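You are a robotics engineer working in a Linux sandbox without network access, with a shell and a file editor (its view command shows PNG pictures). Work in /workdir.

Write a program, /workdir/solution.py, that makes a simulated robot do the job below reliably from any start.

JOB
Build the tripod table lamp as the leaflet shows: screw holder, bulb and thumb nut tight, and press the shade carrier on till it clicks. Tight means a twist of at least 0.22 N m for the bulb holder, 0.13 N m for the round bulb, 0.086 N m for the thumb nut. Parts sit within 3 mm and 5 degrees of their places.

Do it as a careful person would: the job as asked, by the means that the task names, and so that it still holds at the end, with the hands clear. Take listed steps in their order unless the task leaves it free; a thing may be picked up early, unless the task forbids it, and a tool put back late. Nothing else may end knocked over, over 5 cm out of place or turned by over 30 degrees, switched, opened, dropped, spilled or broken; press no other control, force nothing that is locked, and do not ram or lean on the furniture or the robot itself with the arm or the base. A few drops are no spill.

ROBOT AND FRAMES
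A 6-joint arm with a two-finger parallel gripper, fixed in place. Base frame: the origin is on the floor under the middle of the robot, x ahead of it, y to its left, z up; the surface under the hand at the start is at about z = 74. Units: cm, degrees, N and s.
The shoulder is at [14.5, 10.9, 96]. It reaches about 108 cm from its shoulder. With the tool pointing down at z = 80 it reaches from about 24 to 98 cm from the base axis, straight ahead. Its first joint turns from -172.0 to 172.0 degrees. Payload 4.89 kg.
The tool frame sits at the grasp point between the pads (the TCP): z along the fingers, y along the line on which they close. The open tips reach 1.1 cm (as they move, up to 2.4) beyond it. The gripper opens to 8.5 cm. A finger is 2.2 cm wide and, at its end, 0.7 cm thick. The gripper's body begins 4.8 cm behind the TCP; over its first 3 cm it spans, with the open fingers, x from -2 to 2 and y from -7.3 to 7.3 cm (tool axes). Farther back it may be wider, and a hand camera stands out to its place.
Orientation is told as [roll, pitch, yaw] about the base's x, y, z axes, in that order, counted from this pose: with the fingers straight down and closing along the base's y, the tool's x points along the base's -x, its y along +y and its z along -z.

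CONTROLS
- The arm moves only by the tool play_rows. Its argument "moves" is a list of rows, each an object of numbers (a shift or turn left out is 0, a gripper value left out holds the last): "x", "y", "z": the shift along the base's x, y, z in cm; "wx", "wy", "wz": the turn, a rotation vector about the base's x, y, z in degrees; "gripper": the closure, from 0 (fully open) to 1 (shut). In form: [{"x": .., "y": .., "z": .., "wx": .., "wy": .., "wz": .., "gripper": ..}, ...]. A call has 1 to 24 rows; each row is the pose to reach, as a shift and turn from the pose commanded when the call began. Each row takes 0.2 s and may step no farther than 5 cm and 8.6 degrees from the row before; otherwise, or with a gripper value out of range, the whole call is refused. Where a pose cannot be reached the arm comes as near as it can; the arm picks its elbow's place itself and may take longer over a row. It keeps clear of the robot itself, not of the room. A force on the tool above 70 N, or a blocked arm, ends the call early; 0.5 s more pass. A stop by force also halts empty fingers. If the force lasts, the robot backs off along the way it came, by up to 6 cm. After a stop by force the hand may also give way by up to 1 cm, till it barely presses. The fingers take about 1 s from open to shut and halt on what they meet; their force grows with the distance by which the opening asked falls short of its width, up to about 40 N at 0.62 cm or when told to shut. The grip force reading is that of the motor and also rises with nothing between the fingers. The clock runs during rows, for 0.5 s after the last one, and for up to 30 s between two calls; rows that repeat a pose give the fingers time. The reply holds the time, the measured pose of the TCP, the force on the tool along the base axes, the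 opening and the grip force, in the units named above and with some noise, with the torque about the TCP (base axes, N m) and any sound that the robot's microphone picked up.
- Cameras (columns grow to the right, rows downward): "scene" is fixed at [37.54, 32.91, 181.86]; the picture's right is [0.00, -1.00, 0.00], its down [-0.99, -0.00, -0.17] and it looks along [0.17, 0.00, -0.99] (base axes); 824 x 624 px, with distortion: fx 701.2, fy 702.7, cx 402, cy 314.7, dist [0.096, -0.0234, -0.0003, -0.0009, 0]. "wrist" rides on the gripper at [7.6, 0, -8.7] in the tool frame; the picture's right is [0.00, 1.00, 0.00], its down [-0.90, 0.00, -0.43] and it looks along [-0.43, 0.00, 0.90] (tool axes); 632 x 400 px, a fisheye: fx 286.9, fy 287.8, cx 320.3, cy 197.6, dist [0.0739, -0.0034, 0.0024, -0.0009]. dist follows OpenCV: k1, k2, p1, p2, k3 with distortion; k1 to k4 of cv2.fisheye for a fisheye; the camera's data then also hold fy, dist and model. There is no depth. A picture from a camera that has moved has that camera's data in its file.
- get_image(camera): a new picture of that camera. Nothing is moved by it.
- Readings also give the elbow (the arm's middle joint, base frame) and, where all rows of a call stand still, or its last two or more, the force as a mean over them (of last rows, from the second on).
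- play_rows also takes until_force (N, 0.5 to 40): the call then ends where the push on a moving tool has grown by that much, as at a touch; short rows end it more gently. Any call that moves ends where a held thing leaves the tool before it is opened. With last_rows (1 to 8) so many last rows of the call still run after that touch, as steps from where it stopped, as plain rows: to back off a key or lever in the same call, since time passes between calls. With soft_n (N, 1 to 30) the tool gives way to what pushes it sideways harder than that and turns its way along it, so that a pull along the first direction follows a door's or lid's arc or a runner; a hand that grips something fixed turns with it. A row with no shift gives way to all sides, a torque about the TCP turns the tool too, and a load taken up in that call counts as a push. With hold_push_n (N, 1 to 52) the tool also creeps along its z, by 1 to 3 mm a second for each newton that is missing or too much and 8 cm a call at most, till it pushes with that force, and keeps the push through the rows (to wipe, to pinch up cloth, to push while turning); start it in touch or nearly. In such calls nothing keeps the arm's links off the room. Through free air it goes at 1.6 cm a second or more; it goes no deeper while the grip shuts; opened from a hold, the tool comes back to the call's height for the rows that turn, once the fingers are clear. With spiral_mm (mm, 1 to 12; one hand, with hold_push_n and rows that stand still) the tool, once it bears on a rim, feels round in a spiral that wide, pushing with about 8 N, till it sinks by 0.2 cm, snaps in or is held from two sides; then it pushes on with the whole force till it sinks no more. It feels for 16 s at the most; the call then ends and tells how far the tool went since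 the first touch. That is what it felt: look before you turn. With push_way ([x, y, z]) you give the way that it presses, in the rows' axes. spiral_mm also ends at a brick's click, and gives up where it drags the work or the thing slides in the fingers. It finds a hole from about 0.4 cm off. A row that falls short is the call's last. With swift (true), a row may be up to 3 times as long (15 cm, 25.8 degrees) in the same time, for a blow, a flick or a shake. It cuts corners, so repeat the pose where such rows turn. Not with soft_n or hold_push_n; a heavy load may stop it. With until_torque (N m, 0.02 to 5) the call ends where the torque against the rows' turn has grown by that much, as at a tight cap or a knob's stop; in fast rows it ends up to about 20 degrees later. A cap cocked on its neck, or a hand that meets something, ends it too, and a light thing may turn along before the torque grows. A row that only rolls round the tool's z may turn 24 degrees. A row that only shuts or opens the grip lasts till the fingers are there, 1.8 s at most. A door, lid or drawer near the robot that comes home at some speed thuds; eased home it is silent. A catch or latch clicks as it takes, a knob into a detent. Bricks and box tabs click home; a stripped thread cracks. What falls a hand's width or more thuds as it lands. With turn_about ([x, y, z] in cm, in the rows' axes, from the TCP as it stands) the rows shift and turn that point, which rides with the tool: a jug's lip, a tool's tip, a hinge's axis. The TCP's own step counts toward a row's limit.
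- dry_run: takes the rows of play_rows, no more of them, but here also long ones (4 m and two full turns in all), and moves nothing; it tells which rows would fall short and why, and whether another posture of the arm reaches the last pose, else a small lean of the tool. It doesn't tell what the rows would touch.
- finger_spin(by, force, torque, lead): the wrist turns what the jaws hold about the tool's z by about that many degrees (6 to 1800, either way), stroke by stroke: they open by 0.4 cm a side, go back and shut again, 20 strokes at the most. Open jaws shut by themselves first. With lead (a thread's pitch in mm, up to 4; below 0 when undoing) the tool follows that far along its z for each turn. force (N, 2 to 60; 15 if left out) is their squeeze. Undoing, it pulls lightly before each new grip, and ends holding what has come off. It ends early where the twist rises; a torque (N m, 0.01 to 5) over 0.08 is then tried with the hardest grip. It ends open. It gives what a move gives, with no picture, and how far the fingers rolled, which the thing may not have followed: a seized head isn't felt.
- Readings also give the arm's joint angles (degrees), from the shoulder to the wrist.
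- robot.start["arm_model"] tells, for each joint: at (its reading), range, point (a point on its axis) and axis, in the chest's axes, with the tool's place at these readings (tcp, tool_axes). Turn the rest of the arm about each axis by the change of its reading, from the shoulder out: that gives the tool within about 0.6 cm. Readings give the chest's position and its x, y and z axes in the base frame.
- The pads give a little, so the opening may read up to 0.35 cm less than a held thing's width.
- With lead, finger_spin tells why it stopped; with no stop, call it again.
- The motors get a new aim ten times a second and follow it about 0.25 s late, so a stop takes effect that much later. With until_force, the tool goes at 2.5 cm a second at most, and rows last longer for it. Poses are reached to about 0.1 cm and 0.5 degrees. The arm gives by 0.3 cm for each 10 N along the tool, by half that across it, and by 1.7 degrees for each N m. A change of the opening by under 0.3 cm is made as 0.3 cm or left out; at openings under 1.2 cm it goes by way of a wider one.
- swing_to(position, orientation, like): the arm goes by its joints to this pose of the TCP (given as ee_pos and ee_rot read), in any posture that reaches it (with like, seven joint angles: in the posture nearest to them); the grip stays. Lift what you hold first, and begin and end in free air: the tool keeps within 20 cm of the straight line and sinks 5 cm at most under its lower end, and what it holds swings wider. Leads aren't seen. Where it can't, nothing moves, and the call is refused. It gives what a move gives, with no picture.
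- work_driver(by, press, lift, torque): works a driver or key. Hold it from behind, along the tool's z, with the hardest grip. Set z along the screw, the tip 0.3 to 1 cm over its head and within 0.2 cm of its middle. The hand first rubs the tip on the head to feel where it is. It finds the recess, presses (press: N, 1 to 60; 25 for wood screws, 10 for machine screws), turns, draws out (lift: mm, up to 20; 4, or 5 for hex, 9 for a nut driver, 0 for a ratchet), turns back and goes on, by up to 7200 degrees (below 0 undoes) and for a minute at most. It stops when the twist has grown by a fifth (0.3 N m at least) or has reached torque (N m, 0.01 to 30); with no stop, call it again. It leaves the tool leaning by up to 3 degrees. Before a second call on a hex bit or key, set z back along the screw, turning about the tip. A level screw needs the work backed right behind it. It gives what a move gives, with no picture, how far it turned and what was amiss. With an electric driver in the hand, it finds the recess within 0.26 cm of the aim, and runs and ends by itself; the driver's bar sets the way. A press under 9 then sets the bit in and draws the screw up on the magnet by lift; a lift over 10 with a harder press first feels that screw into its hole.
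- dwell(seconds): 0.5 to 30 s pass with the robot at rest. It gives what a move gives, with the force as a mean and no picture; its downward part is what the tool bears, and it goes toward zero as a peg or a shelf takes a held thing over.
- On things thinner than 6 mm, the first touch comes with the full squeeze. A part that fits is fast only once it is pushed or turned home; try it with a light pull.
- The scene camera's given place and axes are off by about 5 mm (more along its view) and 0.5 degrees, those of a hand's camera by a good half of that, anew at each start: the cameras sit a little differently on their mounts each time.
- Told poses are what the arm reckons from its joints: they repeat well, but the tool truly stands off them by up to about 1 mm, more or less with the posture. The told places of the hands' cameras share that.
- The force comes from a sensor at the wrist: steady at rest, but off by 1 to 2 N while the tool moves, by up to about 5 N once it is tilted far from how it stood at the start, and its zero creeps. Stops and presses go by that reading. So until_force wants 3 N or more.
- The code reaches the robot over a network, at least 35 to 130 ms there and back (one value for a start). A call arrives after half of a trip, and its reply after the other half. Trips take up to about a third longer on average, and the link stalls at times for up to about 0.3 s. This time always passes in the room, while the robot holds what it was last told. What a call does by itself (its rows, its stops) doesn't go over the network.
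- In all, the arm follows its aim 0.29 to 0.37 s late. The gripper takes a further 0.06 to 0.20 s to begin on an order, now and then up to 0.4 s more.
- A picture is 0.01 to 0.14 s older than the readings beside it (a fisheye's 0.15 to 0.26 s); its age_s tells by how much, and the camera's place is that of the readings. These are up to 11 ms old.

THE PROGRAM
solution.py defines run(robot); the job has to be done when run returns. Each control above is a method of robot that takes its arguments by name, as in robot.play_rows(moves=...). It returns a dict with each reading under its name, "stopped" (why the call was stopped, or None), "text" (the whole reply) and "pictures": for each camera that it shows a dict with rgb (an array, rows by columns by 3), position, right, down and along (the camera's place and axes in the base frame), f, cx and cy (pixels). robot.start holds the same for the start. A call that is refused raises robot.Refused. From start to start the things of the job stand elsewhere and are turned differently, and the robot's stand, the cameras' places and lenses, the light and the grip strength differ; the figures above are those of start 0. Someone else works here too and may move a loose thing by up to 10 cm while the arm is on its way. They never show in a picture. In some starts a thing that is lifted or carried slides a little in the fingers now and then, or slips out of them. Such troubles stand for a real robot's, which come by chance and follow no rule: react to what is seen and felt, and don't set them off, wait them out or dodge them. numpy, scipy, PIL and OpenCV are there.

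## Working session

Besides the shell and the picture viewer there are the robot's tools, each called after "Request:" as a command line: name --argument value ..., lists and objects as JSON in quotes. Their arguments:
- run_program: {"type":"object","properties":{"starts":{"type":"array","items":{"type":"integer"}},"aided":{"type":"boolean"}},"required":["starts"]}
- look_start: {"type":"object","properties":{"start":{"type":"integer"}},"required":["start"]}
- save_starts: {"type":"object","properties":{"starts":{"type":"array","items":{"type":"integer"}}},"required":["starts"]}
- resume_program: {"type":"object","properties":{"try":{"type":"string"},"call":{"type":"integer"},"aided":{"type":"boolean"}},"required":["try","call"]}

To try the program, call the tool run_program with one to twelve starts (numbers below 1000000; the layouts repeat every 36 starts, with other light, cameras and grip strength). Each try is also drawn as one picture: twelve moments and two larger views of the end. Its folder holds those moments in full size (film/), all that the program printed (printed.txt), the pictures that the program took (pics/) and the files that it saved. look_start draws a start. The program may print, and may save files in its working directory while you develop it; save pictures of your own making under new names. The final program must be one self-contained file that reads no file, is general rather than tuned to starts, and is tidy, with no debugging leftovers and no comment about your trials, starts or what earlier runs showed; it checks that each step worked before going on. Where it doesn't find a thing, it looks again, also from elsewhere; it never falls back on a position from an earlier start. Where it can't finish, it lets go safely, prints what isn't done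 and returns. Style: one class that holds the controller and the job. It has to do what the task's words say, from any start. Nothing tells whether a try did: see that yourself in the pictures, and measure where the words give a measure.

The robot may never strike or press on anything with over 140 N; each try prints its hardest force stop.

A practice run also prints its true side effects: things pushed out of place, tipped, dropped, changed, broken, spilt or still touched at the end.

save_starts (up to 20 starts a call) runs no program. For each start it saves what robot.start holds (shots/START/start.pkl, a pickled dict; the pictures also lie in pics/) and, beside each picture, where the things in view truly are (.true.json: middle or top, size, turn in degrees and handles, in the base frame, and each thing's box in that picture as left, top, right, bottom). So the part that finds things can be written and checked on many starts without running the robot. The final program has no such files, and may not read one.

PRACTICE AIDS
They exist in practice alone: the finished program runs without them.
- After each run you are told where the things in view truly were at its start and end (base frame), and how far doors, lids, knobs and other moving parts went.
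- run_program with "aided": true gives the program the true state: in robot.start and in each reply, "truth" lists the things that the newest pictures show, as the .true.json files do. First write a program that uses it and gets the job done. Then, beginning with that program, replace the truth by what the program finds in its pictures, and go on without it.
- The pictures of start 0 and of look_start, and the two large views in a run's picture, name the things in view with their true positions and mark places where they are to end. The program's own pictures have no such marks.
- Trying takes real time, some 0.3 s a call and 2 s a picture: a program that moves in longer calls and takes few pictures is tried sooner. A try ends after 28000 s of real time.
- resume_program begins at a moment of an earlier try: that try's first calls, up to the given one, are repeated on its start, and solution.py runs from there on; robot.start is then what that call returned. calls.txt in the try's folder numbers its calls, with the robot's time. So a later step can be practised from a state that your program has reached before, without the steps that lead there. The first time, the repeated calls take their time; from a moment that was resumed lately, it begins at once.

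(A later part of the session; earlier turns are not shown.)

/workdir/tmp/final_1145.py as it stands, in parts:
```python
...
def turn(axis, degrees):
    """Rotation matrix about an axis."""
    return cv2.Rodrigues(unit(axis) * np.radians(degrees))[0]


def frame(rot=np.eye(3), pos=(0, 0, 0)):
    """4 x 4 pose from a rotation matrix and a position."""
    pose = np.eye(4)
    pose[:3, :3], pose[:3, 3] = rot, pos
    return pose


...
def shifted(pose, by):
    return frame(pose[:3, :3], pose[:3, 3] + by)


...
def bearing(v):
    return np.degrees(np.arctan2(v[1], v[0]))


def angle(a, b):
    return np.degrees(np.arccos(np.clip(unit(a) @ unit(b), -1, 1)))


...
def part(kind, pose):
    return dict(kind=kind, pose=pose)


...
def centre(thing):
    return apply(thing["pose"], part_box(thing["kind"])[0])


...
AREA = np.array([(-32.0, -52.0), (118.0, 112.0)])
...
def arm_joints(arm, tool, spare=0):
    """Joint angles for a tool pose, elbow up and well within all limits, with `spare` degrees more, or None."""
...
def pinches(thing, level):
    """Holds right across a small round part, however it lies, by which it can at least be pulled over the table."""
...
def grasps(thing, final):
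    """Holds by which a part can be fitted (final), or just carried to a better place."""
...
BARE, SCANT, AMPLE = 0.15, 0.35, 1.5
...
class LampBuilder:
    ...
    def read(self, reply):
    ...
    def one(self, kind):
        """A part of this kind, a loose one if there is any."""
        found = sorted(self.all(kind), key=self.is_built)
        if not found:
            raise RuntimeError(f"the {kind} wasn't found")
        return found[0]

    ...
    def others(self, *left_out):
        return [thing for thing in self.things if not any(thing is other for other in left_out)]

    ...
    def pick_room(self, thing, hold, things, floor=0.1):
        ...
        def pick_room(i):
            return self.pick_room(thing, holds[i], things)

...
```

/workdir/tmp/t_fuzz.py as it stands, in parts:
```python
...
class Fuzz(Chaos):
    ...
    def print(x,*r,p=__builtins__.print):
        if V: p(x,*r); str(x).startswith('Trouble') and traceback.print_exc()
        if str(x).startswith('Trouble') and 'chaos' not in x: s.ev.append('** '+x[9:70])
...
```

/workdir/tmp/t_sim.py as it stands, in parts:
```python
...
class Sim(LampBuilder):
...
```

Request:
run_program --starts '[232,236,229,235,240,268,201,202]' --aided false

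```text
start 232: the program ran to its end; ended at 1728 s after 807 calls; force stops 0; side effects: none; picture: runs/091_start232/film.png
truly, at the start (base frame, cm): lamp foot middle [24.1, 73.8, 82.1], turned -44.0 degrees; lamp leg middle [30.3, 60.3, 74.7], turned -30.0 degrees; lamp leg middle [45.4, 60.5, 74.7], turned -43.0 degrees; lamp leg middle [54.1, 54.7, 74.7], turned -41.0 degrees; lamp hub middle [13.0, 62.0, 75.0], turned -88.0 degrees; drum shade middle [14.8, 99.6, 79.3], turned -118.0 degrees; bulb holder middle [31.4, 43.5, 75.8], turned 116.0 degrees; round bulb middle [35.6, 52.6, 75.5], turned 80.0 degrees; shade carrier middle [0.4, 83.5, 75.8], turned -149.0 degrees; thumb nut middle [2.1, 65.2, 75.2], turned -14.0 degrees
truly, at the end (base frame, cm): lamp foot middle [26.1, 70.1, 82.1], turned 158.0 degrees; lamp leg middle [22.8, 69.6, 81.6], turned -172.0 degrees; lamp leg middle [28.2, 67.4, 81.6], turned -50.0 degrees; lamp hub middle [26.1, 70.2, 88.0], turned -108.0 degrees; drum shade middle [26.1, 70.1, 95.3], turned 159.0 degrees; bulb holder middle [26.1, 70.1, 90.8], turned 99.0 degrees; round bulb middle [26.1, 70.1, 94.4], turned -177.0 degrees; shade carrier middle [26.2, 70.1, 95.4], turned 40.0 degrees; thumb nut middle [26.2, 70.1, 101.8], turned 175.0 degrees; bulb stand middle [42.8, 43.5, 75.0], turned -45.0 degrees
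The lamp is built.

start 236: the program ran to its end; ended at 1623 s after 754 calls; force stops 0; side effects: none; picture: runs/091_start236/film.png
truly, at the start (base frame, cm): lamp foot middle [35.6, 60.1, 82.1], turned -40.0 degrees; lamp leg middle [52.0, 55.5, 74.7], turned -45.0 degrees; lamp leg middle [57.7, 50.3, 74.7], turned -44.0 degrees; lamp leg middle [60.9, 40.9, 74.7], turned -41.0 degrees; lamp hub middle [34.7, 41.6, 75.0], turned -52.0 degrees; drum shade middle [31.6, 92.2, 79.3], turned -131.0 degrees; bulb holder middle [20.6, 46.7, 75.8], turned 80.0 degrees; round bulb middle [44.2, 47.6, 75.5], turned 49.0 degrees; shade carrier middle [18.7, 64.2, 75.8], turned 42.0 degrees; thumb nut middle [45.2, 69.1, 75.2], turned -9.0 degrees
truly, at the end (base frame, cm): lamp foot middle [7.9, 54.1, 82.1], turned -80.0 degrees; lamp leg middle [10.1, 51.5, 81.6], turned -48.0 degrees; lamp leg middle [4.6, 53.6, 81.6], turned 10.0 degrees; lamp leg middle [9.1, 57.3, 81.6], turned 70.0 degrees; lamp hub middle [7.9, 54.2, 88.0], turned -33.0 degrees; drum shade middle [8.0, 54.1, 95.2], turned 162.0 degrees; bulb holder middle [7.9, 54.1, 90.8], turned 39.0 degrees; round bulb middle [7.9, 54.1, 94.4], turned -175.0 degrees; shade carrier middle [7.9, 54.1, 95.4], turned 41.0 degrees; thumb nut middle [7.9, 54.2, 101.7], turned -164.0 degrees
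The lamp is built.

start 229: the program ran to its end; ended at 1650 s after 772 calls; force stops 0; side effects: none; picture: runs/091_start229/film.png
truly, at the start (base frame, cm): lamp foot middle [18.5, 58.7, 82.1], turned 170.0 degrees; lamp leg middle [39.1, 58.2, 74.7], turned -42.0 degrees; lamp leg middle [49.7, 58.3, 74.7], turned -44.0 degrees; lamp leg middle [56.5, 54.5, 74.7], turned -43.0 degrees; lamp hub middle [34.2, 66.5, 75.0], turned -112.0 degrees; drum shade middle [26.8, 80.0, 79.3], turned -45.0 degrees; bulb holder middle [39.7, 31.6, 75.8], turned 137.0 degrees; round bulb middle [30.0, 37.1, 75.5], turned 76.0 degrees; shade carrier middle [6.5, 71.3, 75.8], turned 104.0 degrees; thumb nut middle [9.2, 88.3, 75.2], turned -83.0 degrees
truly, at the end (base frame, cm): lamp foot middle [18.1, 50.1, 82.1], turned 163.0 degrees; lamp leg middle [14.8, 49.4, 81.6], turned -165.0 degrees; lamp leg middle [20.4, 47.7, 81.6], turned -47.0 degrees; lamp leg middle [19.1, 53.4, 81.6], turned 73.0 degrees; lamp hub middle [18.2, 50.1, 88.0], turned 157.0 degrees; drum shade middle [18.1, 50.1, 95.2], turned 164.0 degrees; bulb holder middle [18.1, 50.1, 90.8], turned 121.0 degrees; round bulb middle [18.1, 50.1, 94.4], turned 143.0 degrees; shade carrier middle [18.1, 50.1, 95.4], turned 104.0 degrees; thumb nut middle [18.1, 50.1, 101.7], turned 86.0 degrees
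The lamp is built.

start 235: the program ran to its end; ended at 1833 s after 861 calls; force stops 0; side effects: none; picture: runs/091_start235/film.png
truly, at the start (base frame, cm): lamp foot middle [67.8, 14.9, 82.1], turned -177.0 degrees; lamp leg middle [71.0, 2.5, 74.7], turned -90.0 degrees; lamp leg middle [72.0, -5.3, 74.7], turned -87.0 degrees; lamp leg middle [74.1, -16.6, 74.7], turned -94.0 degrees; lamp hub middle [44.8, -0.3, 75.0], turned -43.0 degrees; drum shade middle [74.1, 49.6, 79.3], turned -24.0 degrees; bulb holder middle [50.8, 22.5, 75.8], turned 156.0 degrees; round bulb middle [38.9, -11.0, 75.5], turned 131.0 degrees; shade carrier middle [49.9, 36.4, 75.8], turned -106.0 degrees; thumb nut middle [39.8, 28.8, 75.2], turned -7.0 degrees
truly, at the end (base frame, cm): lamp foot middle [64.1, 16.2, 82.1], turned -126.0 degrees; lamp leg middle [67.2, 17.5, 81.6], turned 26.0 degrees; lamp leg middle [61.4, 18.2, 81.6], turned 144.0 degrees; lamp leg middle [63.7, 12.9, 81.6], turned -96.0 degrees; lamp hub middle [64.0, 16.3, 88.0], turned 5.0 degrees; drum shade middle [64.1, 16.3, 95.3], turned 114.0 degrees; bulb holder middle [64.1, 16.2, 90.8], turned 101.0 degrees; round bulb middle [64.1, 16.2, 94.4], turned 171.0 degrees; shade carrier middle [64.2, 16.2, 95.4], turned -5.0 degrees; thumb nut middle [64.2, 16.2, 101.8], turned 178.0 degrees
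Trouble: the leg doesn't go on.
The lamp is built.

start 240: the program ran to its end; ended at 2268 s after 1004 calls; force stops 0; side effects: none; picture: runs/091_start240/film.png
truly, at the start (base frame, cm): lamp foot middle [49.1, 76.5, 82.1], turned -20.0 degrees; lamp leg middle [60.4, 65.8, 74.7], turned -32.0 degrees; lamp leg middle [68.6, 61.6, 74.7], turned -42.0 degrees; lamp leg middle [72.2, 54.3, 74.7], turned -42.0 degrees; lamp hub middle [37.8, 65.5, 75.0], turned 11.0 degrees; drum shade middle [30.0, 92.4, 79.3], turned -24.0 degrees; bulb holder middle [44.2, 48.7, 75.8], turned 78.0 degrees; round bulb middle [85.6, 65.6, 75.5], turned -31.0 degrees; shade carrier middle [22.1, 60.7, 75.8], turned 159.0 degrees; thumb nut middle [34.5, 55.2, 75.2], turned -31.0 degrees; block letter middle [67.5, 35.7, 77.4], turned -45.0 degrees; bulb stand middle [64.0, 43.5, 75.0], turned -45.0 degrees
truly, at the end (base frame, cm): lamp foot middle [56.0, 58.0, 82.1], turned -111.0 degrees; lamp leg middle [56.4, 54.6, 81.6], turned 99.0 degrees; lamp leg middle [52.8, 59.2, 81.6], turned -21.0 degrees; lamp leg middle [58.6, 60.1, 81.6], turned 40.0 degrees; lamp hub middle [55.9, 57.9, 88.0], turned -14.0 degrees; drum shade middle [56.0, 58.1, 95.3], turned 129.0 degrees; bulb holder middle [56.0, 58.0, 90.8], turned 31.0 degrees; round bulb middle [56.0, 58.0, 94.4], turned -133.0 degrees; shade carrier middle [56.0, 58.0, 95.4], turned 9.0 degrees; thumb nut middle [55.9, 58.0, 101.7], turned 139.0 degrees
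Trouble: the leg slipped out of the fingers.
Trouble: the leg isn't where it was.
Trouble: the bulb can't be reached.
The lamp is built.

start 268: the program ran to its end; ended at 2522 s after 1158 calls; force stops 0; side effects: none; picture: runs/091_start268/film.png
truly, at the start (base frame, cm): lamp foot middle [24.1, 73.8, 82.1], turned -44.0 degrees; lamp leg middle [30.3, 60.3, 74.7], turned -30.0 degrees; lamp leg middle [45.4, 60.5, 74.7], turned -43.0 degrees; lamp leg middle [54.1, 54.7, 74.7], turned -41.0 degrees; lamp hub middle [13.0, 62.0, 75.0], turned -88.0 degrees; drum shade middle [14.8, 99.6, 79.3], turned -118.0 degrees; bulb holder middle [31.4, 43.5, 75.8], turned 116.0 degrees; round bulb middle [35.6, 52.6, 75.5], turned 80.0 degrees; shade carrier middle [0.4, 83.5, 75.8], turned -149.0 degrees; thumb nut middle [2.1, 65.2, 75.2], turned -14.0 degrees; bulb stand middle [42.8, 43.5, 75.0], turned -45.0 degrees; block letter middle [46.3, 35.7, 77.4], turned -45.0 degrees
truly, at the end (base frame, cm): lamp foot middle [28.1, 70.3, 82.1], turned 160.0 degrees; lamp leg middle [24.7, 69.7, 81.6], turned -170.0 degrees; lamp leg middle [30.1, 67.6, 81.6], turned -49.0 degrees; lamp hub middle [28.1, 70.4, 88.0], turned -105.0 degrees; drum shade middle [28.0, 70.2, 95.3], turned 160.0 degrees; bulb holder middle [28.1, 70.3, 90.8], turned -170.0 degrees; round bulb middle [28.1, 70.3, 94.4], turned 137.0 degrees; shade carrier middle [28.1, 70.3, 95.4], turned 39.0 degrees; thumb nut middle [28.1, 70.3, 101.7], turned 175.0 degrees; bulb stand middle [42.6, 43.5, 75.0], turned -45.0 degrees; block letter middle [46.3, 35.7, 77.4], turned -45.0 degrees
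Trouble: the leg isn't between the fingers.
Trouble: the holder slipped out of the fingers.
Trouble: the holder wasn't found.
Trouble: the holder slipped out of the fingers.
Trouble: the holder didn't stay where it was put.
The lamp is built.

start 201: the program ran to its end; ended at 1520 s after 702 calls; force stops 0; side effects: none; picture: runs/091_start201/film.png
truly, at the start (base frame, cm): lamp foot middle [65.3, 22.0, 82.1], turned 0.0 degrees; lamp leg middle [61.4, 7.6, 74.7], turned -97.0 degrees; lamp leg middle [70.0, -2.3, 74.7], turned -75.0 degrees; lamp leg middle [73.4, -14.0, 74.7], turned -85.0 degrees; lamp hub middle [49.4, 27.6, 75.0], turned -104.0 degrees; drum shade middle [68.3, 42.4, 79.3], turned 5.0 degrees; bulb holder middle [48.6, 2.7, 75.8], turned 74.0 degrees; round bulb middle [48.5, 14.8, 75.5], turned -139.0 degrees; shade carrier middle [49.6, 50.2, 75.8], turned 70.0 degrees; thumb nut middle [42.0, 34.2, 75.2], turned 176.0 degrees; bulb stand middle [56.0, -14.5, 75.0], turned -90.0 degrees; block letter middle [53.0, -22.5, 77.4], turned -90.0 degrees; block letter middle [62.0, -22.5, 77.4], turned -90.0 degrees; block letter middle [53.0, -30.5, 77.4], turned -90.0 degrees; block letter middle [62.0, -30.5, 77.4], turned -90.0 degrees; block letter middle [71.0, -30.5, 77.4], turned -90.0 degrees
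truly, at the end (base frame, cm): lamp foot middle [65.3, 22.0, 82.1], turned -145.0 degrees; lamp leg middle [63.4, 24.8, 81.6], turned 125.0 degrees; lamp leg middle [63.8, 18.9, 81.6], turned -114.0 degrees; lamp hub middle [65.4, 21.9, 88.0], turned -125.0 degrees; drum shade middle [65.2, 22.0, 95.3], turned -145.0 degrees; bulb holder middle [65.3, 22.0, 90.8], turned 46.0 degrees; round bulb middle [65.3, 22.0, 94.4], turned 155.0 degrees; shade carrier middle [65.3, 22.0, 95.4], turned -25.0 degrees; thumb nut middle [65.3, 22.0, 101.8], turned 4.0 degrees
The lamp is built.

start 202: the program ran to its end; ended at 1944 s after 934 calls; force stops 0; side effects: none; picture: runs/091_start202/film.png
truly, at the start (base frame, cm): lamp foot middle [26.3, 70.5, 82.1], turned 139.0 degrees; lamp leg middle [48.5, 72.8, 74.7], turned -45.0 degrees; lamp leg middle [53.1, 67.3, 74.7], turned -43.0 degrees; lamp leg middle [62.8, 59.7, 74.7], turned -20.0 degrees; lamp hub middle [20.4, 54.3, 75.0], turned -158.0 degrees; drum shade middle [5.8, 84.7, 79.3], turned -31.0 degrees; bulb holder middle [67.7, 71.4, 75.8], turned 46.0 degrees; round bulb middle [35.3, 56.6, 75.5], turned 149.0 degrees; shade carrier middle [41.5, 77.2, 75.8], turned -47.0 degrees; thumb nut middle [28.3, 89.2, 75.2], turned -85.0 degrees; block letter middle [64.7, 31.5, 77.4], turned -45.0 degrees; block letter middle [59.0, 37.1, 77.4], turned -45.0 degrees; block letter middle [53.4, 42.8, 77.4], turned -45.0 degrees; block letter middle [71.1, 37.8, 77.4], turned -45.0 degrees; block letter middle [65.4, 43.5, 77.4], turned -45.0 degrees; block letter middle [59.8, 49.1, 77.4], turned -45.0 degrees
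truly, at the end (base frame, cm): lamp foot middle [38.2, 42.0, 82.1], turned 39.0 degrees; lamp leg middle [34.8, 41.6, 81.6], turned 10.0 degrees; lamp leg middle [40.3, 39.4, 81.6], turned 129.0 degrees; lamp leg middle [39.4, 45.2, 81.6], turned 69.0 degrees; lamp hub middle [38.2, 42.0, 88.0], turned 143.0 degrees; drum shade middle [38.1, 42.1, 95.3], turned 159.0 degrees; bulb holder middle [38.2, 42.0, 90.8], turned -2.0 degrees; round bulb middle [38.2, 42.0, 94.4], turned 117.0 degrees; shade carrier middle [38.2, 42.0, 95.4], turned 160.0 degrees; thumb nut middle [38.2, 42.0, 101.8], turned 63.0 degrees; block letter middle [53.4, 42.8, 77.4], turned -45.0 degrees; bulb stand middle [49.8, 50.6, 75.0], turned -45.0 degrees; block letter middle [59.0, 37.1, 77.4], turned -45.0 degrees; block letter middle [59.8, 49.1, 77.4], turned -45.0 degrees
Trouble: the holder slipped out of the fingers.
The lamp is built.
```

```bash
cd /workdir; grep -l "bulb can't be reached" runs/*/printed.txt; export OMP_NUM_THREADS=1; cat > tmp/t_24.py <<'E'
exec(open('tmp/t_sim.py').read().split("if __name__")[0])
s=Sim(24); t=s.one('bulb'); s.things=[u for u in s.things if u['kind']!='leg']; p0=t['pose']; print(centre(t),bearing(p0[:3,2]),bearing(centre(t)-s.arm['base']))
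for name,H in (('relay',grasps(t,False)),('pinch',list(pinches(t,74)))):
    reach=[h for h in H if arm_joints(s.arm,p0@h['pose']) is not None]
    R=sorted(((round(s.pick_room(t,h,s.others(t)),2),round(angle((p0@h['pose'])[:3,2],-Z)),round(bearing((p0@h['pose'])[:3,2])),round(arm_joints(s.arm,p0@h['pose'])[2])) for h in reach),reverse=True)
    print(name,len(H),len(reach),R[:7])
A=AREA[0].astype(int)
for x in range(96,76,-2): print(''.join('B' if abs(x-85.6)<1 and abs(y-65.6)<.5 else '#' if s.field[x-A[0],y-A[1],25]<0 else 'O' if s.field[x-A[0],y-A[1],8]<0 else 'o' if s.field[x-A[0],y-A[1],1]<0 else '.' for y in range(82,48,-1)))
rng=np.random.default_rng(0); n=0
for k in range(30):
    t['pose']=frame(turn(Z,rng.normal(0,4)),centre(part('bulb',p0))+np.r_[rng.normal(0,.3,2),0])@shifted(p0,-centre(part('bulb',p0)))
    n+=any(s.pick_room(t,h,s.others(t))>BARE for h in grasps(t,False))
print(n,'/30')
E
python3 tmp/t_24.py
```

```text
runs/028_start10/printed.txt
runs/091_start240/printed.txt
[85.5 65.6 75.5] -165.24415666086333 39.550926678185604
relay 330 62 [(np.float64(0.86), 29, 61, 24), (np.float64(0.86), 29, 61, 24), (np.float64(0.81), 29, 46, 27), (np.float64(0.81), 29, 46, 27), (np.float64(0.43), 32, 50, 31), (np.float64(-0.01), 37, 33, 37), (np.float64(-0.01), 37, 33, 37)]
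pinch 336 34 [(np.float64(-0.02), 30, 45, 20), (np.float64(-0.02), 30, 45, 20), (np.float64(-0.71), 40, 30, 33), (np.float64(-0.86), 30, 30, 18), (np.float64(-1.42), 40, 15, 26), (np.float64(-1.42), 40, 15, 26), (np.float64(-1.77), 40, 45, 35)]
######............................
####..............................
##................................
###...............................
#####.............................
#######.........B.................
#####OOOOOo.......................
###OOOOOOOOO......................
#OOOOOOOOOOOO.....................
OOOOOOOOOOOOooo...................
30 /30
```

```bash
cd /workdir && cmp solution.py tmp/final_1145.py
```

```text
(no output)
```

Request:
run_program --starts '[203,204,205,206,207,208,209,210]' --aided false

```text
start 203: the program ran to its end; ended at 1729 s after 818 calls; force stops 0; side effects: none; picture: runs/092_start203/film.png
truly, at the start (base frame, cm): lamp foot middle [46.5, 68.4, 82.1], turned -102.0 degrees; lamp leg middle [62.4, 58.5, 74.7], turned -45.0 degrees; lamp leg middle [67.9, 53.7, 74.7], turned -45.0 degrees; lamp leg middle [73.2, 48.4, 74.7], turned -45.0 degrees; lamp hub middle [52.7, 37.6, 75.0], turned 63.0 degrees; drum shade middle [29.3, 93.5, 79.3], turned 133.0 degrees; bulb holder middle [41.0, 43.9, 75.8], turned -129.0 degrees; round bulb middle [83.2, 54.2, 75.5], turned 124.0 degrees; shade carrier middle [29.8, 56.3, 75.8], turned 11.0 degrees; thumb nut middle [28.2, 70.9, 75.2], turned 174.0 degrees
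truly, at the end (base frame, cm): lamp foot middle [56.1, 56.1, 82.1], turned 140.0 degrees; lamp leg middle [52.7, 56.8, 81.6], turned -8.0 degrees; lamp leg middle [58.3, 58.7, 81.6], turned -130.0 degrees; lamp leg middle [57.2, 52.9, 81.6], turned 110.0 degrees; lamp hub middle [56.1, 56.0, 88.0], turned 89.0 degrees; drum shade middle [56.0, 56.2, 95.3], turned 21.0 degrees; bulb holder middle [56.1, 56.1, 90.8], turned 179.0 degrees; round bulb middle [56.1, 56.1, 94.4], turned -156.0 degrees; shade carrier middle [56.1, 56.1, 95.4], turned 22.0 degrees; thumb nut middle [56.1, 56.1, 101.8], turned -16.0 degrees
The lamp is built.

start 204: the program ran to its end; ended at 1972 s after 879 calls; force stops 0; side effects: none; picture: runs/092_start204/film.png
truly, at the start (base frame, cm): lamp foot middle [49.1, 76.5, 82.1], turned -20.0 degrees; lamp leg middle [60.4, 65.8, 74.7], turned -32.0 degrees; lamp leg middle [68.6, 61.6, 74.7], turned -42.0 degrees; lamp leg middle [72.2, 54.3, 74.7], turned -42.0 degrees; lamp hub middle [37.8, 65.5, 75.0], turned 11.0 degrees; drum shade middle [30.0, 92.4, 79.3], turned -24.0 degrees; bulb holder middle [44.2, 48.7, 75.8], turned 78.0 degrees; round bulb middle [85.6, 65.6, 75.5], turned -31.0 degrees; shade carrier middle [22.1, 60.7, 75.8], turned 159.0 degrees; thumb nut middle [34.5, 55.2, 75.2], turned -31.0 degrees
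truly, at the end (base frame, cm): lamp foot middle [57.9, 55.8, 82.1], turned -101.0 degrees; lamp leg middle [59.0, 52.6, 81.6], turned 109.0 degrees; lamp leg middle [54.6, 56.5, 81.6], turned -11.0 degrees; lamp hub middle [57.8, 55.8, 88.0], turned -1.0 degrees; drum shade middle [57.9, 55.8, 95.3], turned 140.0 degrees; bulb holder middle [57.9, 55.8, 90.8], turned 26.0 degrees; round bulb middle [57.9, 55.8, 94.4], turned 143.0 degrees; shade carrier middle [57.9, 55.8, 95.4], turned 20.0 degrees; thumb nut middle [58.0, 55.8, 101.8], turned 140.0 degrees; block letter middle [67.5, 35.7, 77.4], turned -45.0 degrees
Trouble: the leg isn't where it was.
The lamp is built.

start 205: the program ran to its end; ended at 1977 s after 893 calls; force stops 0; side effects: none; picture: runs/092_start205/film.png
truly, at the start (base frame, cm): lamp foot middle [16.8, 63.4, 82.1], turned -5.0 degrees; lamp leg middle [45.7, 64.8, 74.7], turned -48.0 degrees; lamp leg middle [54.9, 63.0, 74.7], turned -44.0 degrees; lamp leg middle [63.4, 53.6, 74.7], turned -61.0 degrees; lamp hub middle [44.9, 76.2, 75.0], turned -177.0 degrees; drum shade middle [21.9, 99.6, 79.3], turned -48.0 degrees; bulb holder middle [36.0, 33.5, 75.8], turned 5.0 degrees; round bulb middle [38.0, 55.1, 75.5], turned 128.0 degrees; shade carrier middle [36.9, 71.8, 75.8], turned -136.0 degrees; thumb nut middle [34.2, 87.4, 75.2], turned -50.0 degrees
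truly, at the end (base frame, cm): lamp foot middle [13.9, 51.9, 82.1], turned -64.0 degrees; lamp leg middle [10.8, 50.5, 81.6], turned 27.0 degrees; lamp leg middle [16.7, 49.9, 81.6], turned 146.0 degrees; lamp hub middle [14.0, 51.9, 88.0], turned -138.0 degrees; drum shade middle [13.9, 51.8, 95.3], turned 177.0 degrees; bulb holder middle [13.9, 51.9, 90.8], turned -6.0 degrees; round bulb middle [13.9, 51.9, 94.4], turned -176.0 degrees; shade carrier middle [13.9, 51.9, 95.4], turned 117.0 degrees; thumb nut middle [13.9, 51.9, 101.8], turned 159.0 degrees
Trouble: the hub isn't between the fingers.
The lamp is built.

start 206: the program ran to its end; ended at 1871 s after 844 calls; force stops 0; side effects: none; picture: runs/092_start206/film.png
truly, at the start (base frame, cm): lamp foot middle [62.0, 23.5, 82.1], turned -90.0 degrees; lamp leg middle [66.6, 9.7, 74.7], turned -101.0 degrees; lamp leg middle [72.4, 0.5, 74.7], turned -82.0 degrees; lamp leg middle [70.3, -8.6, 74.7], turned -77.0 degrees; lamp hub middle [48.2, 11.3, 75.0], turned -107.0 degrees; drum shade middle [66.2, 50.5, 79.3], turned 77.0 degrees; bulb holder middle [35.6, 13.9, 75.8], turned -84.0 degrees; round bulb middle [55.1, -0.2, 75.5], turned 5.0 degrees; shade carrier middle [74.9, 30.2, 75.8], turned 93.0 degrees; thumb nut middle [67.1, 33.4, 75.2], turned 32.0 degrees; block letter middle [53.0, -25.5, 77.4], turned -90.0 degrees; block letter middle [53.0, -17.5, 77.4], turned -90.0 degrees; block letter middle [53.0, -33.5, 77.4], turned -90.0 degrees; block letter middle [62.0, -25.5, 77.4], turned -90.0 degrees; block letter middle [62.0, -17.5, 77.4], turned -90.0 degrees; block letter middle [62.0, -33.5, 77.4], turned -90.0 degrees
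truly, at the end (base frame, cm): lamp foot middle [44.1, 38.1, 82.1], turned -135.0 degrees; lamp leg middle [43.1, 34.8, 81.6], turned -104.0 degrees; lamp leg middle [41.8, 40.5, 81.6], turned -45.0 degrees; lamp hub middle [44.2, 38.1, 88.0], turned -95.0 degrees; drum shade middle [44.0, 38.1, 95.3], turned -14.0 degrees; bulb holder middle [44.1, 38.1, 90.8], turned -84.0 degrees; round bulb middle [44.1, 38.1, 94.4], turned -139.0 degrees; shade carrier middle [44.1, 38.1, 95.4], turned -14.0 degrees; thumb nut middle [44.1, 38.0, 101.8], turned -107.0 degrees
Trouble: the foot isn't where it was seen.
Trouble: the nut slipped out of the fingers.
The lamp is built.

start 207: the program ran to its end; ended at 1769 s after 807 calls; force stops 0; side effects: none; picture: runs/092_start207/film.png
truly, at the start (base frame, cm): lamp foot middle [29.1, 72.1, 82.1], turned 82.0 degrees; lamp leg middle [48.3, 65.6, 74.7], turned -47.0 degrees; lamp leg middle [51.9, 58.4, 74.7], turned -42.0 degrees; lamp leg middle [60.1, 54.3, 74.7], turned -53.0 degrees; lamp hub middle [39.0, 56.9, 75.0], turned 58.0 degrees; drum shade middle [17.9, 96.5, 79.3], turned 169.0 degrees; bulb holder middle [36.8, 27.4, 75.8], turned -74.0 degrees; round bulb middle [27.7, 48.5, 75.5], turned -103.0 degrees; shade carrier middle [14.4, 56.6, 75.8], turned -40.0 degrees; thumb nut middle [8.0, 75.7, 75.2], turned -90.0 degrees
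truly, at the end (base frame, cm): lamp foot middle [30.0, 46.0, 82.1], turned -89.0 degrees; lamp leg middle [31.8, 43.1, 81.6], turned 121.0 degrees; lamp leg middle [26.6, 45.9, 81.6], turned -179.0 degrees; lamp hub middle [29.9, 45.9, 88.0], turned 70.0 degrees; drum shade middle [30.0, 46.1, 95.2], turned 33.0 degrees; bulb holder middle [30.0, 46.0, 90.8], turned -106.0 degrees; round bulb middle [30.0, 46.0, 94.4], turned 148.0 degrees; shade carrier middle [30.0, 46.0, 95.4], turned -146.0 degrees; thumb nut middle [30.0, 46.0, 101.7], turned 75.0 degrees; bulb stand middle [49.7, 43.5, 75.0], turned -45.0 degrees; block letter middle [53.4, 35.7, 77.4], turned -45.0 degrees
The lamp is built.

start 208: the program ran to its end; ended at 1819 s after 797 calls; force stops 0; side effects: none; picture: runs/092_start208/film.png
truly, at the start (base frame, cm): lamp foot middle [37.8, 56.9, 82.1], turned -45.0 degrees; lamp leg middle [50.9, 50.8, 74.7], turned -28.0 degrees; lamp leg middle [62.4, 48.4, 74.7], turned -42.0 degrees; lamp leg middle [70.1, 43.9, 74.7], turned -42.0 degrees; lamp hub middle [45.6, 68.4, 75.0], turned -166.0 degrees; drum shade middle [30.7, 90.3, 79.3], turned -48.0 degrees; bulb holder middle [21.5, 51.2, 75.8], turned -114.0 degrees; round bulb middle [28.9, 45.8, 75.5], turned 158.0 degrees; shade carrier middle [26.0, 62.5, 76.7], turned 61.0 degrees; thumb nut middle [5.5, 57.2, 75.2], turned 22.0 degrees
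truly, at the end (base frame, cm): lamp foot middle [37.9, 57.0, 82.1], turned -82.0 degrees; lamp leg middle [34.5, 56.5, 81.6], turned -170.0 degrees; lamp leg middle [40.0, 54.3, 81.6], turned 128.0 degrees; lamp hub middle [38.0, 56.9, 88.0], turned -142.0 degrees; drum shade middle [37.9, 56.9, 95.3], turned 159.0 degrees; bulb holder middle [37.9, 57.0, 90.8], turned -175.0 degrees; round bulb middle [37.9, 57.0, 94.4], turned -147.0 degrees; shade carrier middle [37.9, 57.0, 95.4], turned 39.0 degrees; thumb nut middle [37.9, 57.0, 101.8], turned -171.0 degrees
Trouble: the carrier isn't where it was.
The lamp is built.

start 209: the program ran to its end; ended at 1709 s after 797 calls; force stops 0; side effects: none; picture: runs/092_start209/film.png
truly, at the start (base frame, cm): lamp foot middle [30.5, 69.2, 82.1], turned -62.0 degrees; lamp leg middle [45.9, 63.4, 74.7], turned -41.0 degrees; lamp leg middle [50.2, 57.3, 74.7], turned -45.0 degrees; lamp leg middle [54.9, 49.6, 74.7], turned -31.0 degrees; lamp hub middle [18.5, 53.2, 75.0], turned 17.0 degrees; drum shade middle [15.4, 86.7, 79.3], turned 52.0 degrees; bulb holder middle [29.3, 49.5, 75.8], turned -40.0 degrees; round bulb middle [37.5, 31.4, 75.5], turned -114.0 degrees; shade carrier middle [1.3, 59.8, 75.8], turned 27.0 degrees; thumb nut middle [9.7, 72.5, 75.2], turned 41.0 degrees; block letter middle [55.5, 26.5, 77.4], turned -45.0 degrees; block letter middle [49.9, 32.2, 77.4], turned -45.0 degrees; block letter middle [61.2, 20.9, 77.4], turned -45.0 degrees; block letter middle [61.9, 32.9, 77.4], turned -45.0 degrees; block letter middle [56.2, 38.5, 77.4], turned -45.0 degrees; block letter middle [67.5, 27.2, 77.4], turned -45.0 degrees
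truly, at the end (base frame, cm): lamp foot middle [36.1, 70.2, 82.1], turned 148.0 degrees; lamp leg middle [37.6, 67.2, 81.6], turned -61.0 degrees; lamp leg middle [37.9, 73.0, 81.6], turned 60.0 degrees; lamp leg middle [32.7, 70.3, 81.6], turned 179.0 degrees; lamp hub middle [36.0, 70.1, 88.0], turned 10.0 degrees; drum shade middle [36.1, 70.2, 95.3], turned -91.0 degrees; bulb holder middle [36.1, 70.2, 90.8], turned -86.0 degrees; round bulb middle [36.1, 70.2, 94.4], turned 154.0 degrees; shade carrier middle [36.1, 70.2, 95.4], turned 30.0 degrees; thumb nut middle [36.1, 70.2, 101.7], turned -147.0 degrees; bulb stand middle [46.1, 40.0, 75.0], turned -45.0 degrees; block letter middle [49.9, 32.2, 77.4], turned -45.0 degrees
The lamp is built.

start 210: the program ran to its end; ended at 1717 s after 825 calls; force stops 0; side effects: none; picture: runs/092_start210/film.png
truly, at the start (base frame, cm): lamp foot middle [40.0, 51.5, 82.1], turned 16.0 degrees; lamp leg middle [55.5, 66.1, 74.7], turned -45.0 degrees; lamp leg middle [62.2, 62.5, 74.7], turned -45.0 degrees; lamp leg middle [71.3, 57.3, 74.7], turned -48.0 degrees; lamp hub middle [52.5, 74.5, 75.0], turned -34.0 degrees; drum shade middle [31.8, 87.8, 79.3], turned 37.0 degrees; bulb holder middle [42.6, 72.4, 75.8], turned 114.0 degrees; round bulb middle [61.1, 47.6, 75.5], turned -134.0 degrees; shade carrier middle [18.8, 68.1, 75.8], turned 78.0 degrees; thumb nut middle [2.2, 85.1, 75.2], turned 115.0 degrees
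truly, at the end (base frame, cm): lamp foot middle [40.0, 51.6, 82.1], turned 51.0 degrees; lamp leg middle [36.8, 50.4, 81.6], turned -159.0 degrees; lamp leg middle [40.6, 54.9, 81.6], turned -99.0 degrees; lamp leg middle [42.6, 49.3, 81.6], turned 143.0 degrees; lamp hub middle [40.0, 51.7, 88.0], turned -59.0 degrees; drum shade middle [40.1, 51.5, 95.2], turned -68.0 degrees; bulb holder middle [40.0, 51.6, 90.8], turned 39.0 degrees; round bulb middle [40.0, 51.6, 94.4], turned 152.0 degrees; shade carrier middle [40.0, 51.6, 95.4], turned 53.0 degrees; thumb nut middle [40.0, 51.6, 101.7], turned -85.0 degrees; bulb stand middle [56.7, 43.4, 75.0], turned -45.0 degrees; block letter middle [60.5, 35.7, 77.4], turned -45.0 degrees
The lamp is built.
```

```bash
cd /workdir && cmp solution.py tmp/final_1145.py && cmp solution.py runs/092_start210/solution.py && python3 -c "import ast;ast.parse(open('solution.py').read())" && grep -c "^class " solution.py && cat runs/091_*/printed.txt runs/092_*/printed.txt | sort | uniq -c | sort -rn
```

```text
1
     16 The lamp is built.
      3 Trouble: the holder slipped out of the fingers.
      2 Trouble: the leg isn't where it was.
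      1 Trouble: the nut slipped out of the fingers.
      1 Trouble: the leg slipped out of the fingers.
      1 Trouble: the leg isn't between the fingers.
      1 Trouble: the leg doesn't go on.
      1 Trouble: the hub isn't between the fingers.
      1 Trouble: the holder wasn't found.
      1 Trouble: the holder didn't stay where it was put.
      1 Trouble: the foot isn't where it was seen.
      1 Trouble: the carrier isn't where it was.
      1 Trouble: the bulb can't be reached.
```

```bash
cd /workdir && cmp solution.py runs/092_start210/solution.py && echo same_as_tested && python3 -c "import ast;t=ast.parse(open('solution.py').read());print([ (type(n).__name__, n.name) for n in t.body if isinstance(n,(ast.ClassDef,ast.FunctionDef))])" && wc -l solution.py
```

```text
same_as_tested
[('FunctionDef', 'remembered'), ('FunctionDef', 'unit'), ('FunctionDef', 'turn'), ('FunctionDef', 'frame'), ('FunctionDef', 'inverse'), ('FunctionDef', 'apply'), ('FunctionDef', 'shifted'), ('FunctionDef', 'twist'), ('FunctionDef', 'difference'), ('FunctionDef', 'alike'), ('FunctionDef', 'moved'), ('FunctionDef', 'heading'), ('FunctionDef', 'bearing'), ('FunctionDef', 'angle'), ('FunctionDef', 'wrap'), ('FunctionDef', 'spaced'), ('FunctionDef', 'lathe'), ('FunctionDef', 'tube'), ('FunctionDef', 'disc'), ('FunctionDef', 'wire'), ('FunctionDef', 'round_hole'), ('FunctionDef', 'socket_hole'), ('FunctionDef', 'leg_piece'), ('FunctionDef', 'globe_outline'), ('FunctionDef', 'polygon_distance'), ('FunctionDef', 'shape_distance'), ('FunctionDef', 'part_box'), ('FunctionDef', 'part_spheres'), ('FunctionDef', 'part'), ('FunctionDef', 'facing'), ('FunctionDef', 'lies'), ('FunctionDef', 'upset'), ('FunctionDef', 'next_rests'), ('FunctionDef', 'twins'), ('FunctionDef', 'resting'), ('FunctionDef',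 'settled'), ('FunctionDef', 'centre'), ('FunctionDef', 'tip'), ('FunctionDef', 'placed_spheres'), ('FunctionDef', 'part_distance'), ('FunctionDef', 'lathe_contour'), ('FunctionDef', 'piece_contour'), ('FunctionDef', 'contour'), ('FunctionDef', 'make_view'), ('FunctionDef', 'project'), ('FunctionDef', 'sample'), ('FunctionDef', 'blot'), ('FunctionDef', 'aim'), ('FunctionDef', 'table_colour'), ('FunctionDef', 'develop'), ('FunctionDef', 'outline_in'), ('FunctionDef', 'find_edges'), ('FunctionDef', 'compare'), ('FunctionDef', 'motion_rates'), ('FunctionDef', 'adjust'), ('FunctionDef', 'agreement'), ('FunctionDef', 'score'), ('FunctionDef', 'best_views'), ('FunctionDef', 'resting_slack'), ('FunctionDef', 'grid'), ('FunctionDef', 'tones'), ('FunctionDef', 'colour_slices'), ('FunctionDef', 'template'), ('FunctionDef', 'proposals'), ('FunctionDef', 'face_sockets'), ('FunctionDef', 'overlaps'), ('FunctionDef', 'lookalikes'), ('FunctionDef', 'bulb_in'), ('FunctionDef', 'tried'), ('FunctionDef', 'detect'), ('FunctionDef', 'suspects'), ('FunctionDef', 'propped'), ('FunctionDef', 'hole_evidence'), ('FunctionDef', 'identify'), ('FunctionDef', 'perched'), ('FunctionDef', 'bare_table'), ('FunctionDef', 'hull'), ('FunctionDef', 'rectangle'), ('FunctionDef', 'pieces_of'), ('FunctionDef', 'distances_to'), ('FunctionDef', 'lean_back'), ('FunctionDef', 'obstacle_heights'), ('FunctionDef', 'distance_field'), ('FunctionDef', 'arm_layout'), ('FunctionDef', 'arm_chain'), ('FunctionDef', 'arm_joints'), ('FunctionDef', 'finger_reach'), ('FunctionDef', 'beads'), ('FunctionDef', 'hand_spheres'), ('FunctionDef', 'robot_spheres'), ('FunctionDef', 'straight'), ('FunctionDef', 'joint_distance'), ('FunctionDef', 'joint_steps'), ('FunctionDef', 'cheapest_path'), ('FunctionDef', 'thinned'), ('FunctionDef',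 'backed'), ('FunctionDef', 'leaning'), ('FunctionDef', 'seat_on'), ('FunctionDef', 'grasp'), ('FunctionDef', 'tool_axes'), ('FunctionDef', 'round_grasps'), ('FunctionDef', 'upset_grasps'), ('FunctionDef', 'wall_grasps'), ('FunctionDef', 'leg_grasps'), ('FunctionDef', 'lying_bulb_grasps'), ('FunctionDef', 'carrier_grasps'), ('FunctionDef', 'wire_grasps'), ('FunctionDef', 'pinches'), ('FunctionDef', 'grasps'), ('FunctionDef', 'seat_poses'), ('FunctionDef', 'leading_corner'), ('FunctionDef', 'above'), ('FunctionDef', 'way_off'), ('FunctionDef', 'standing_leg_grasps'), ('ClassDef', 'LampBuilder'), ('FunctionDef', 'run')]
2359 solution.py
```

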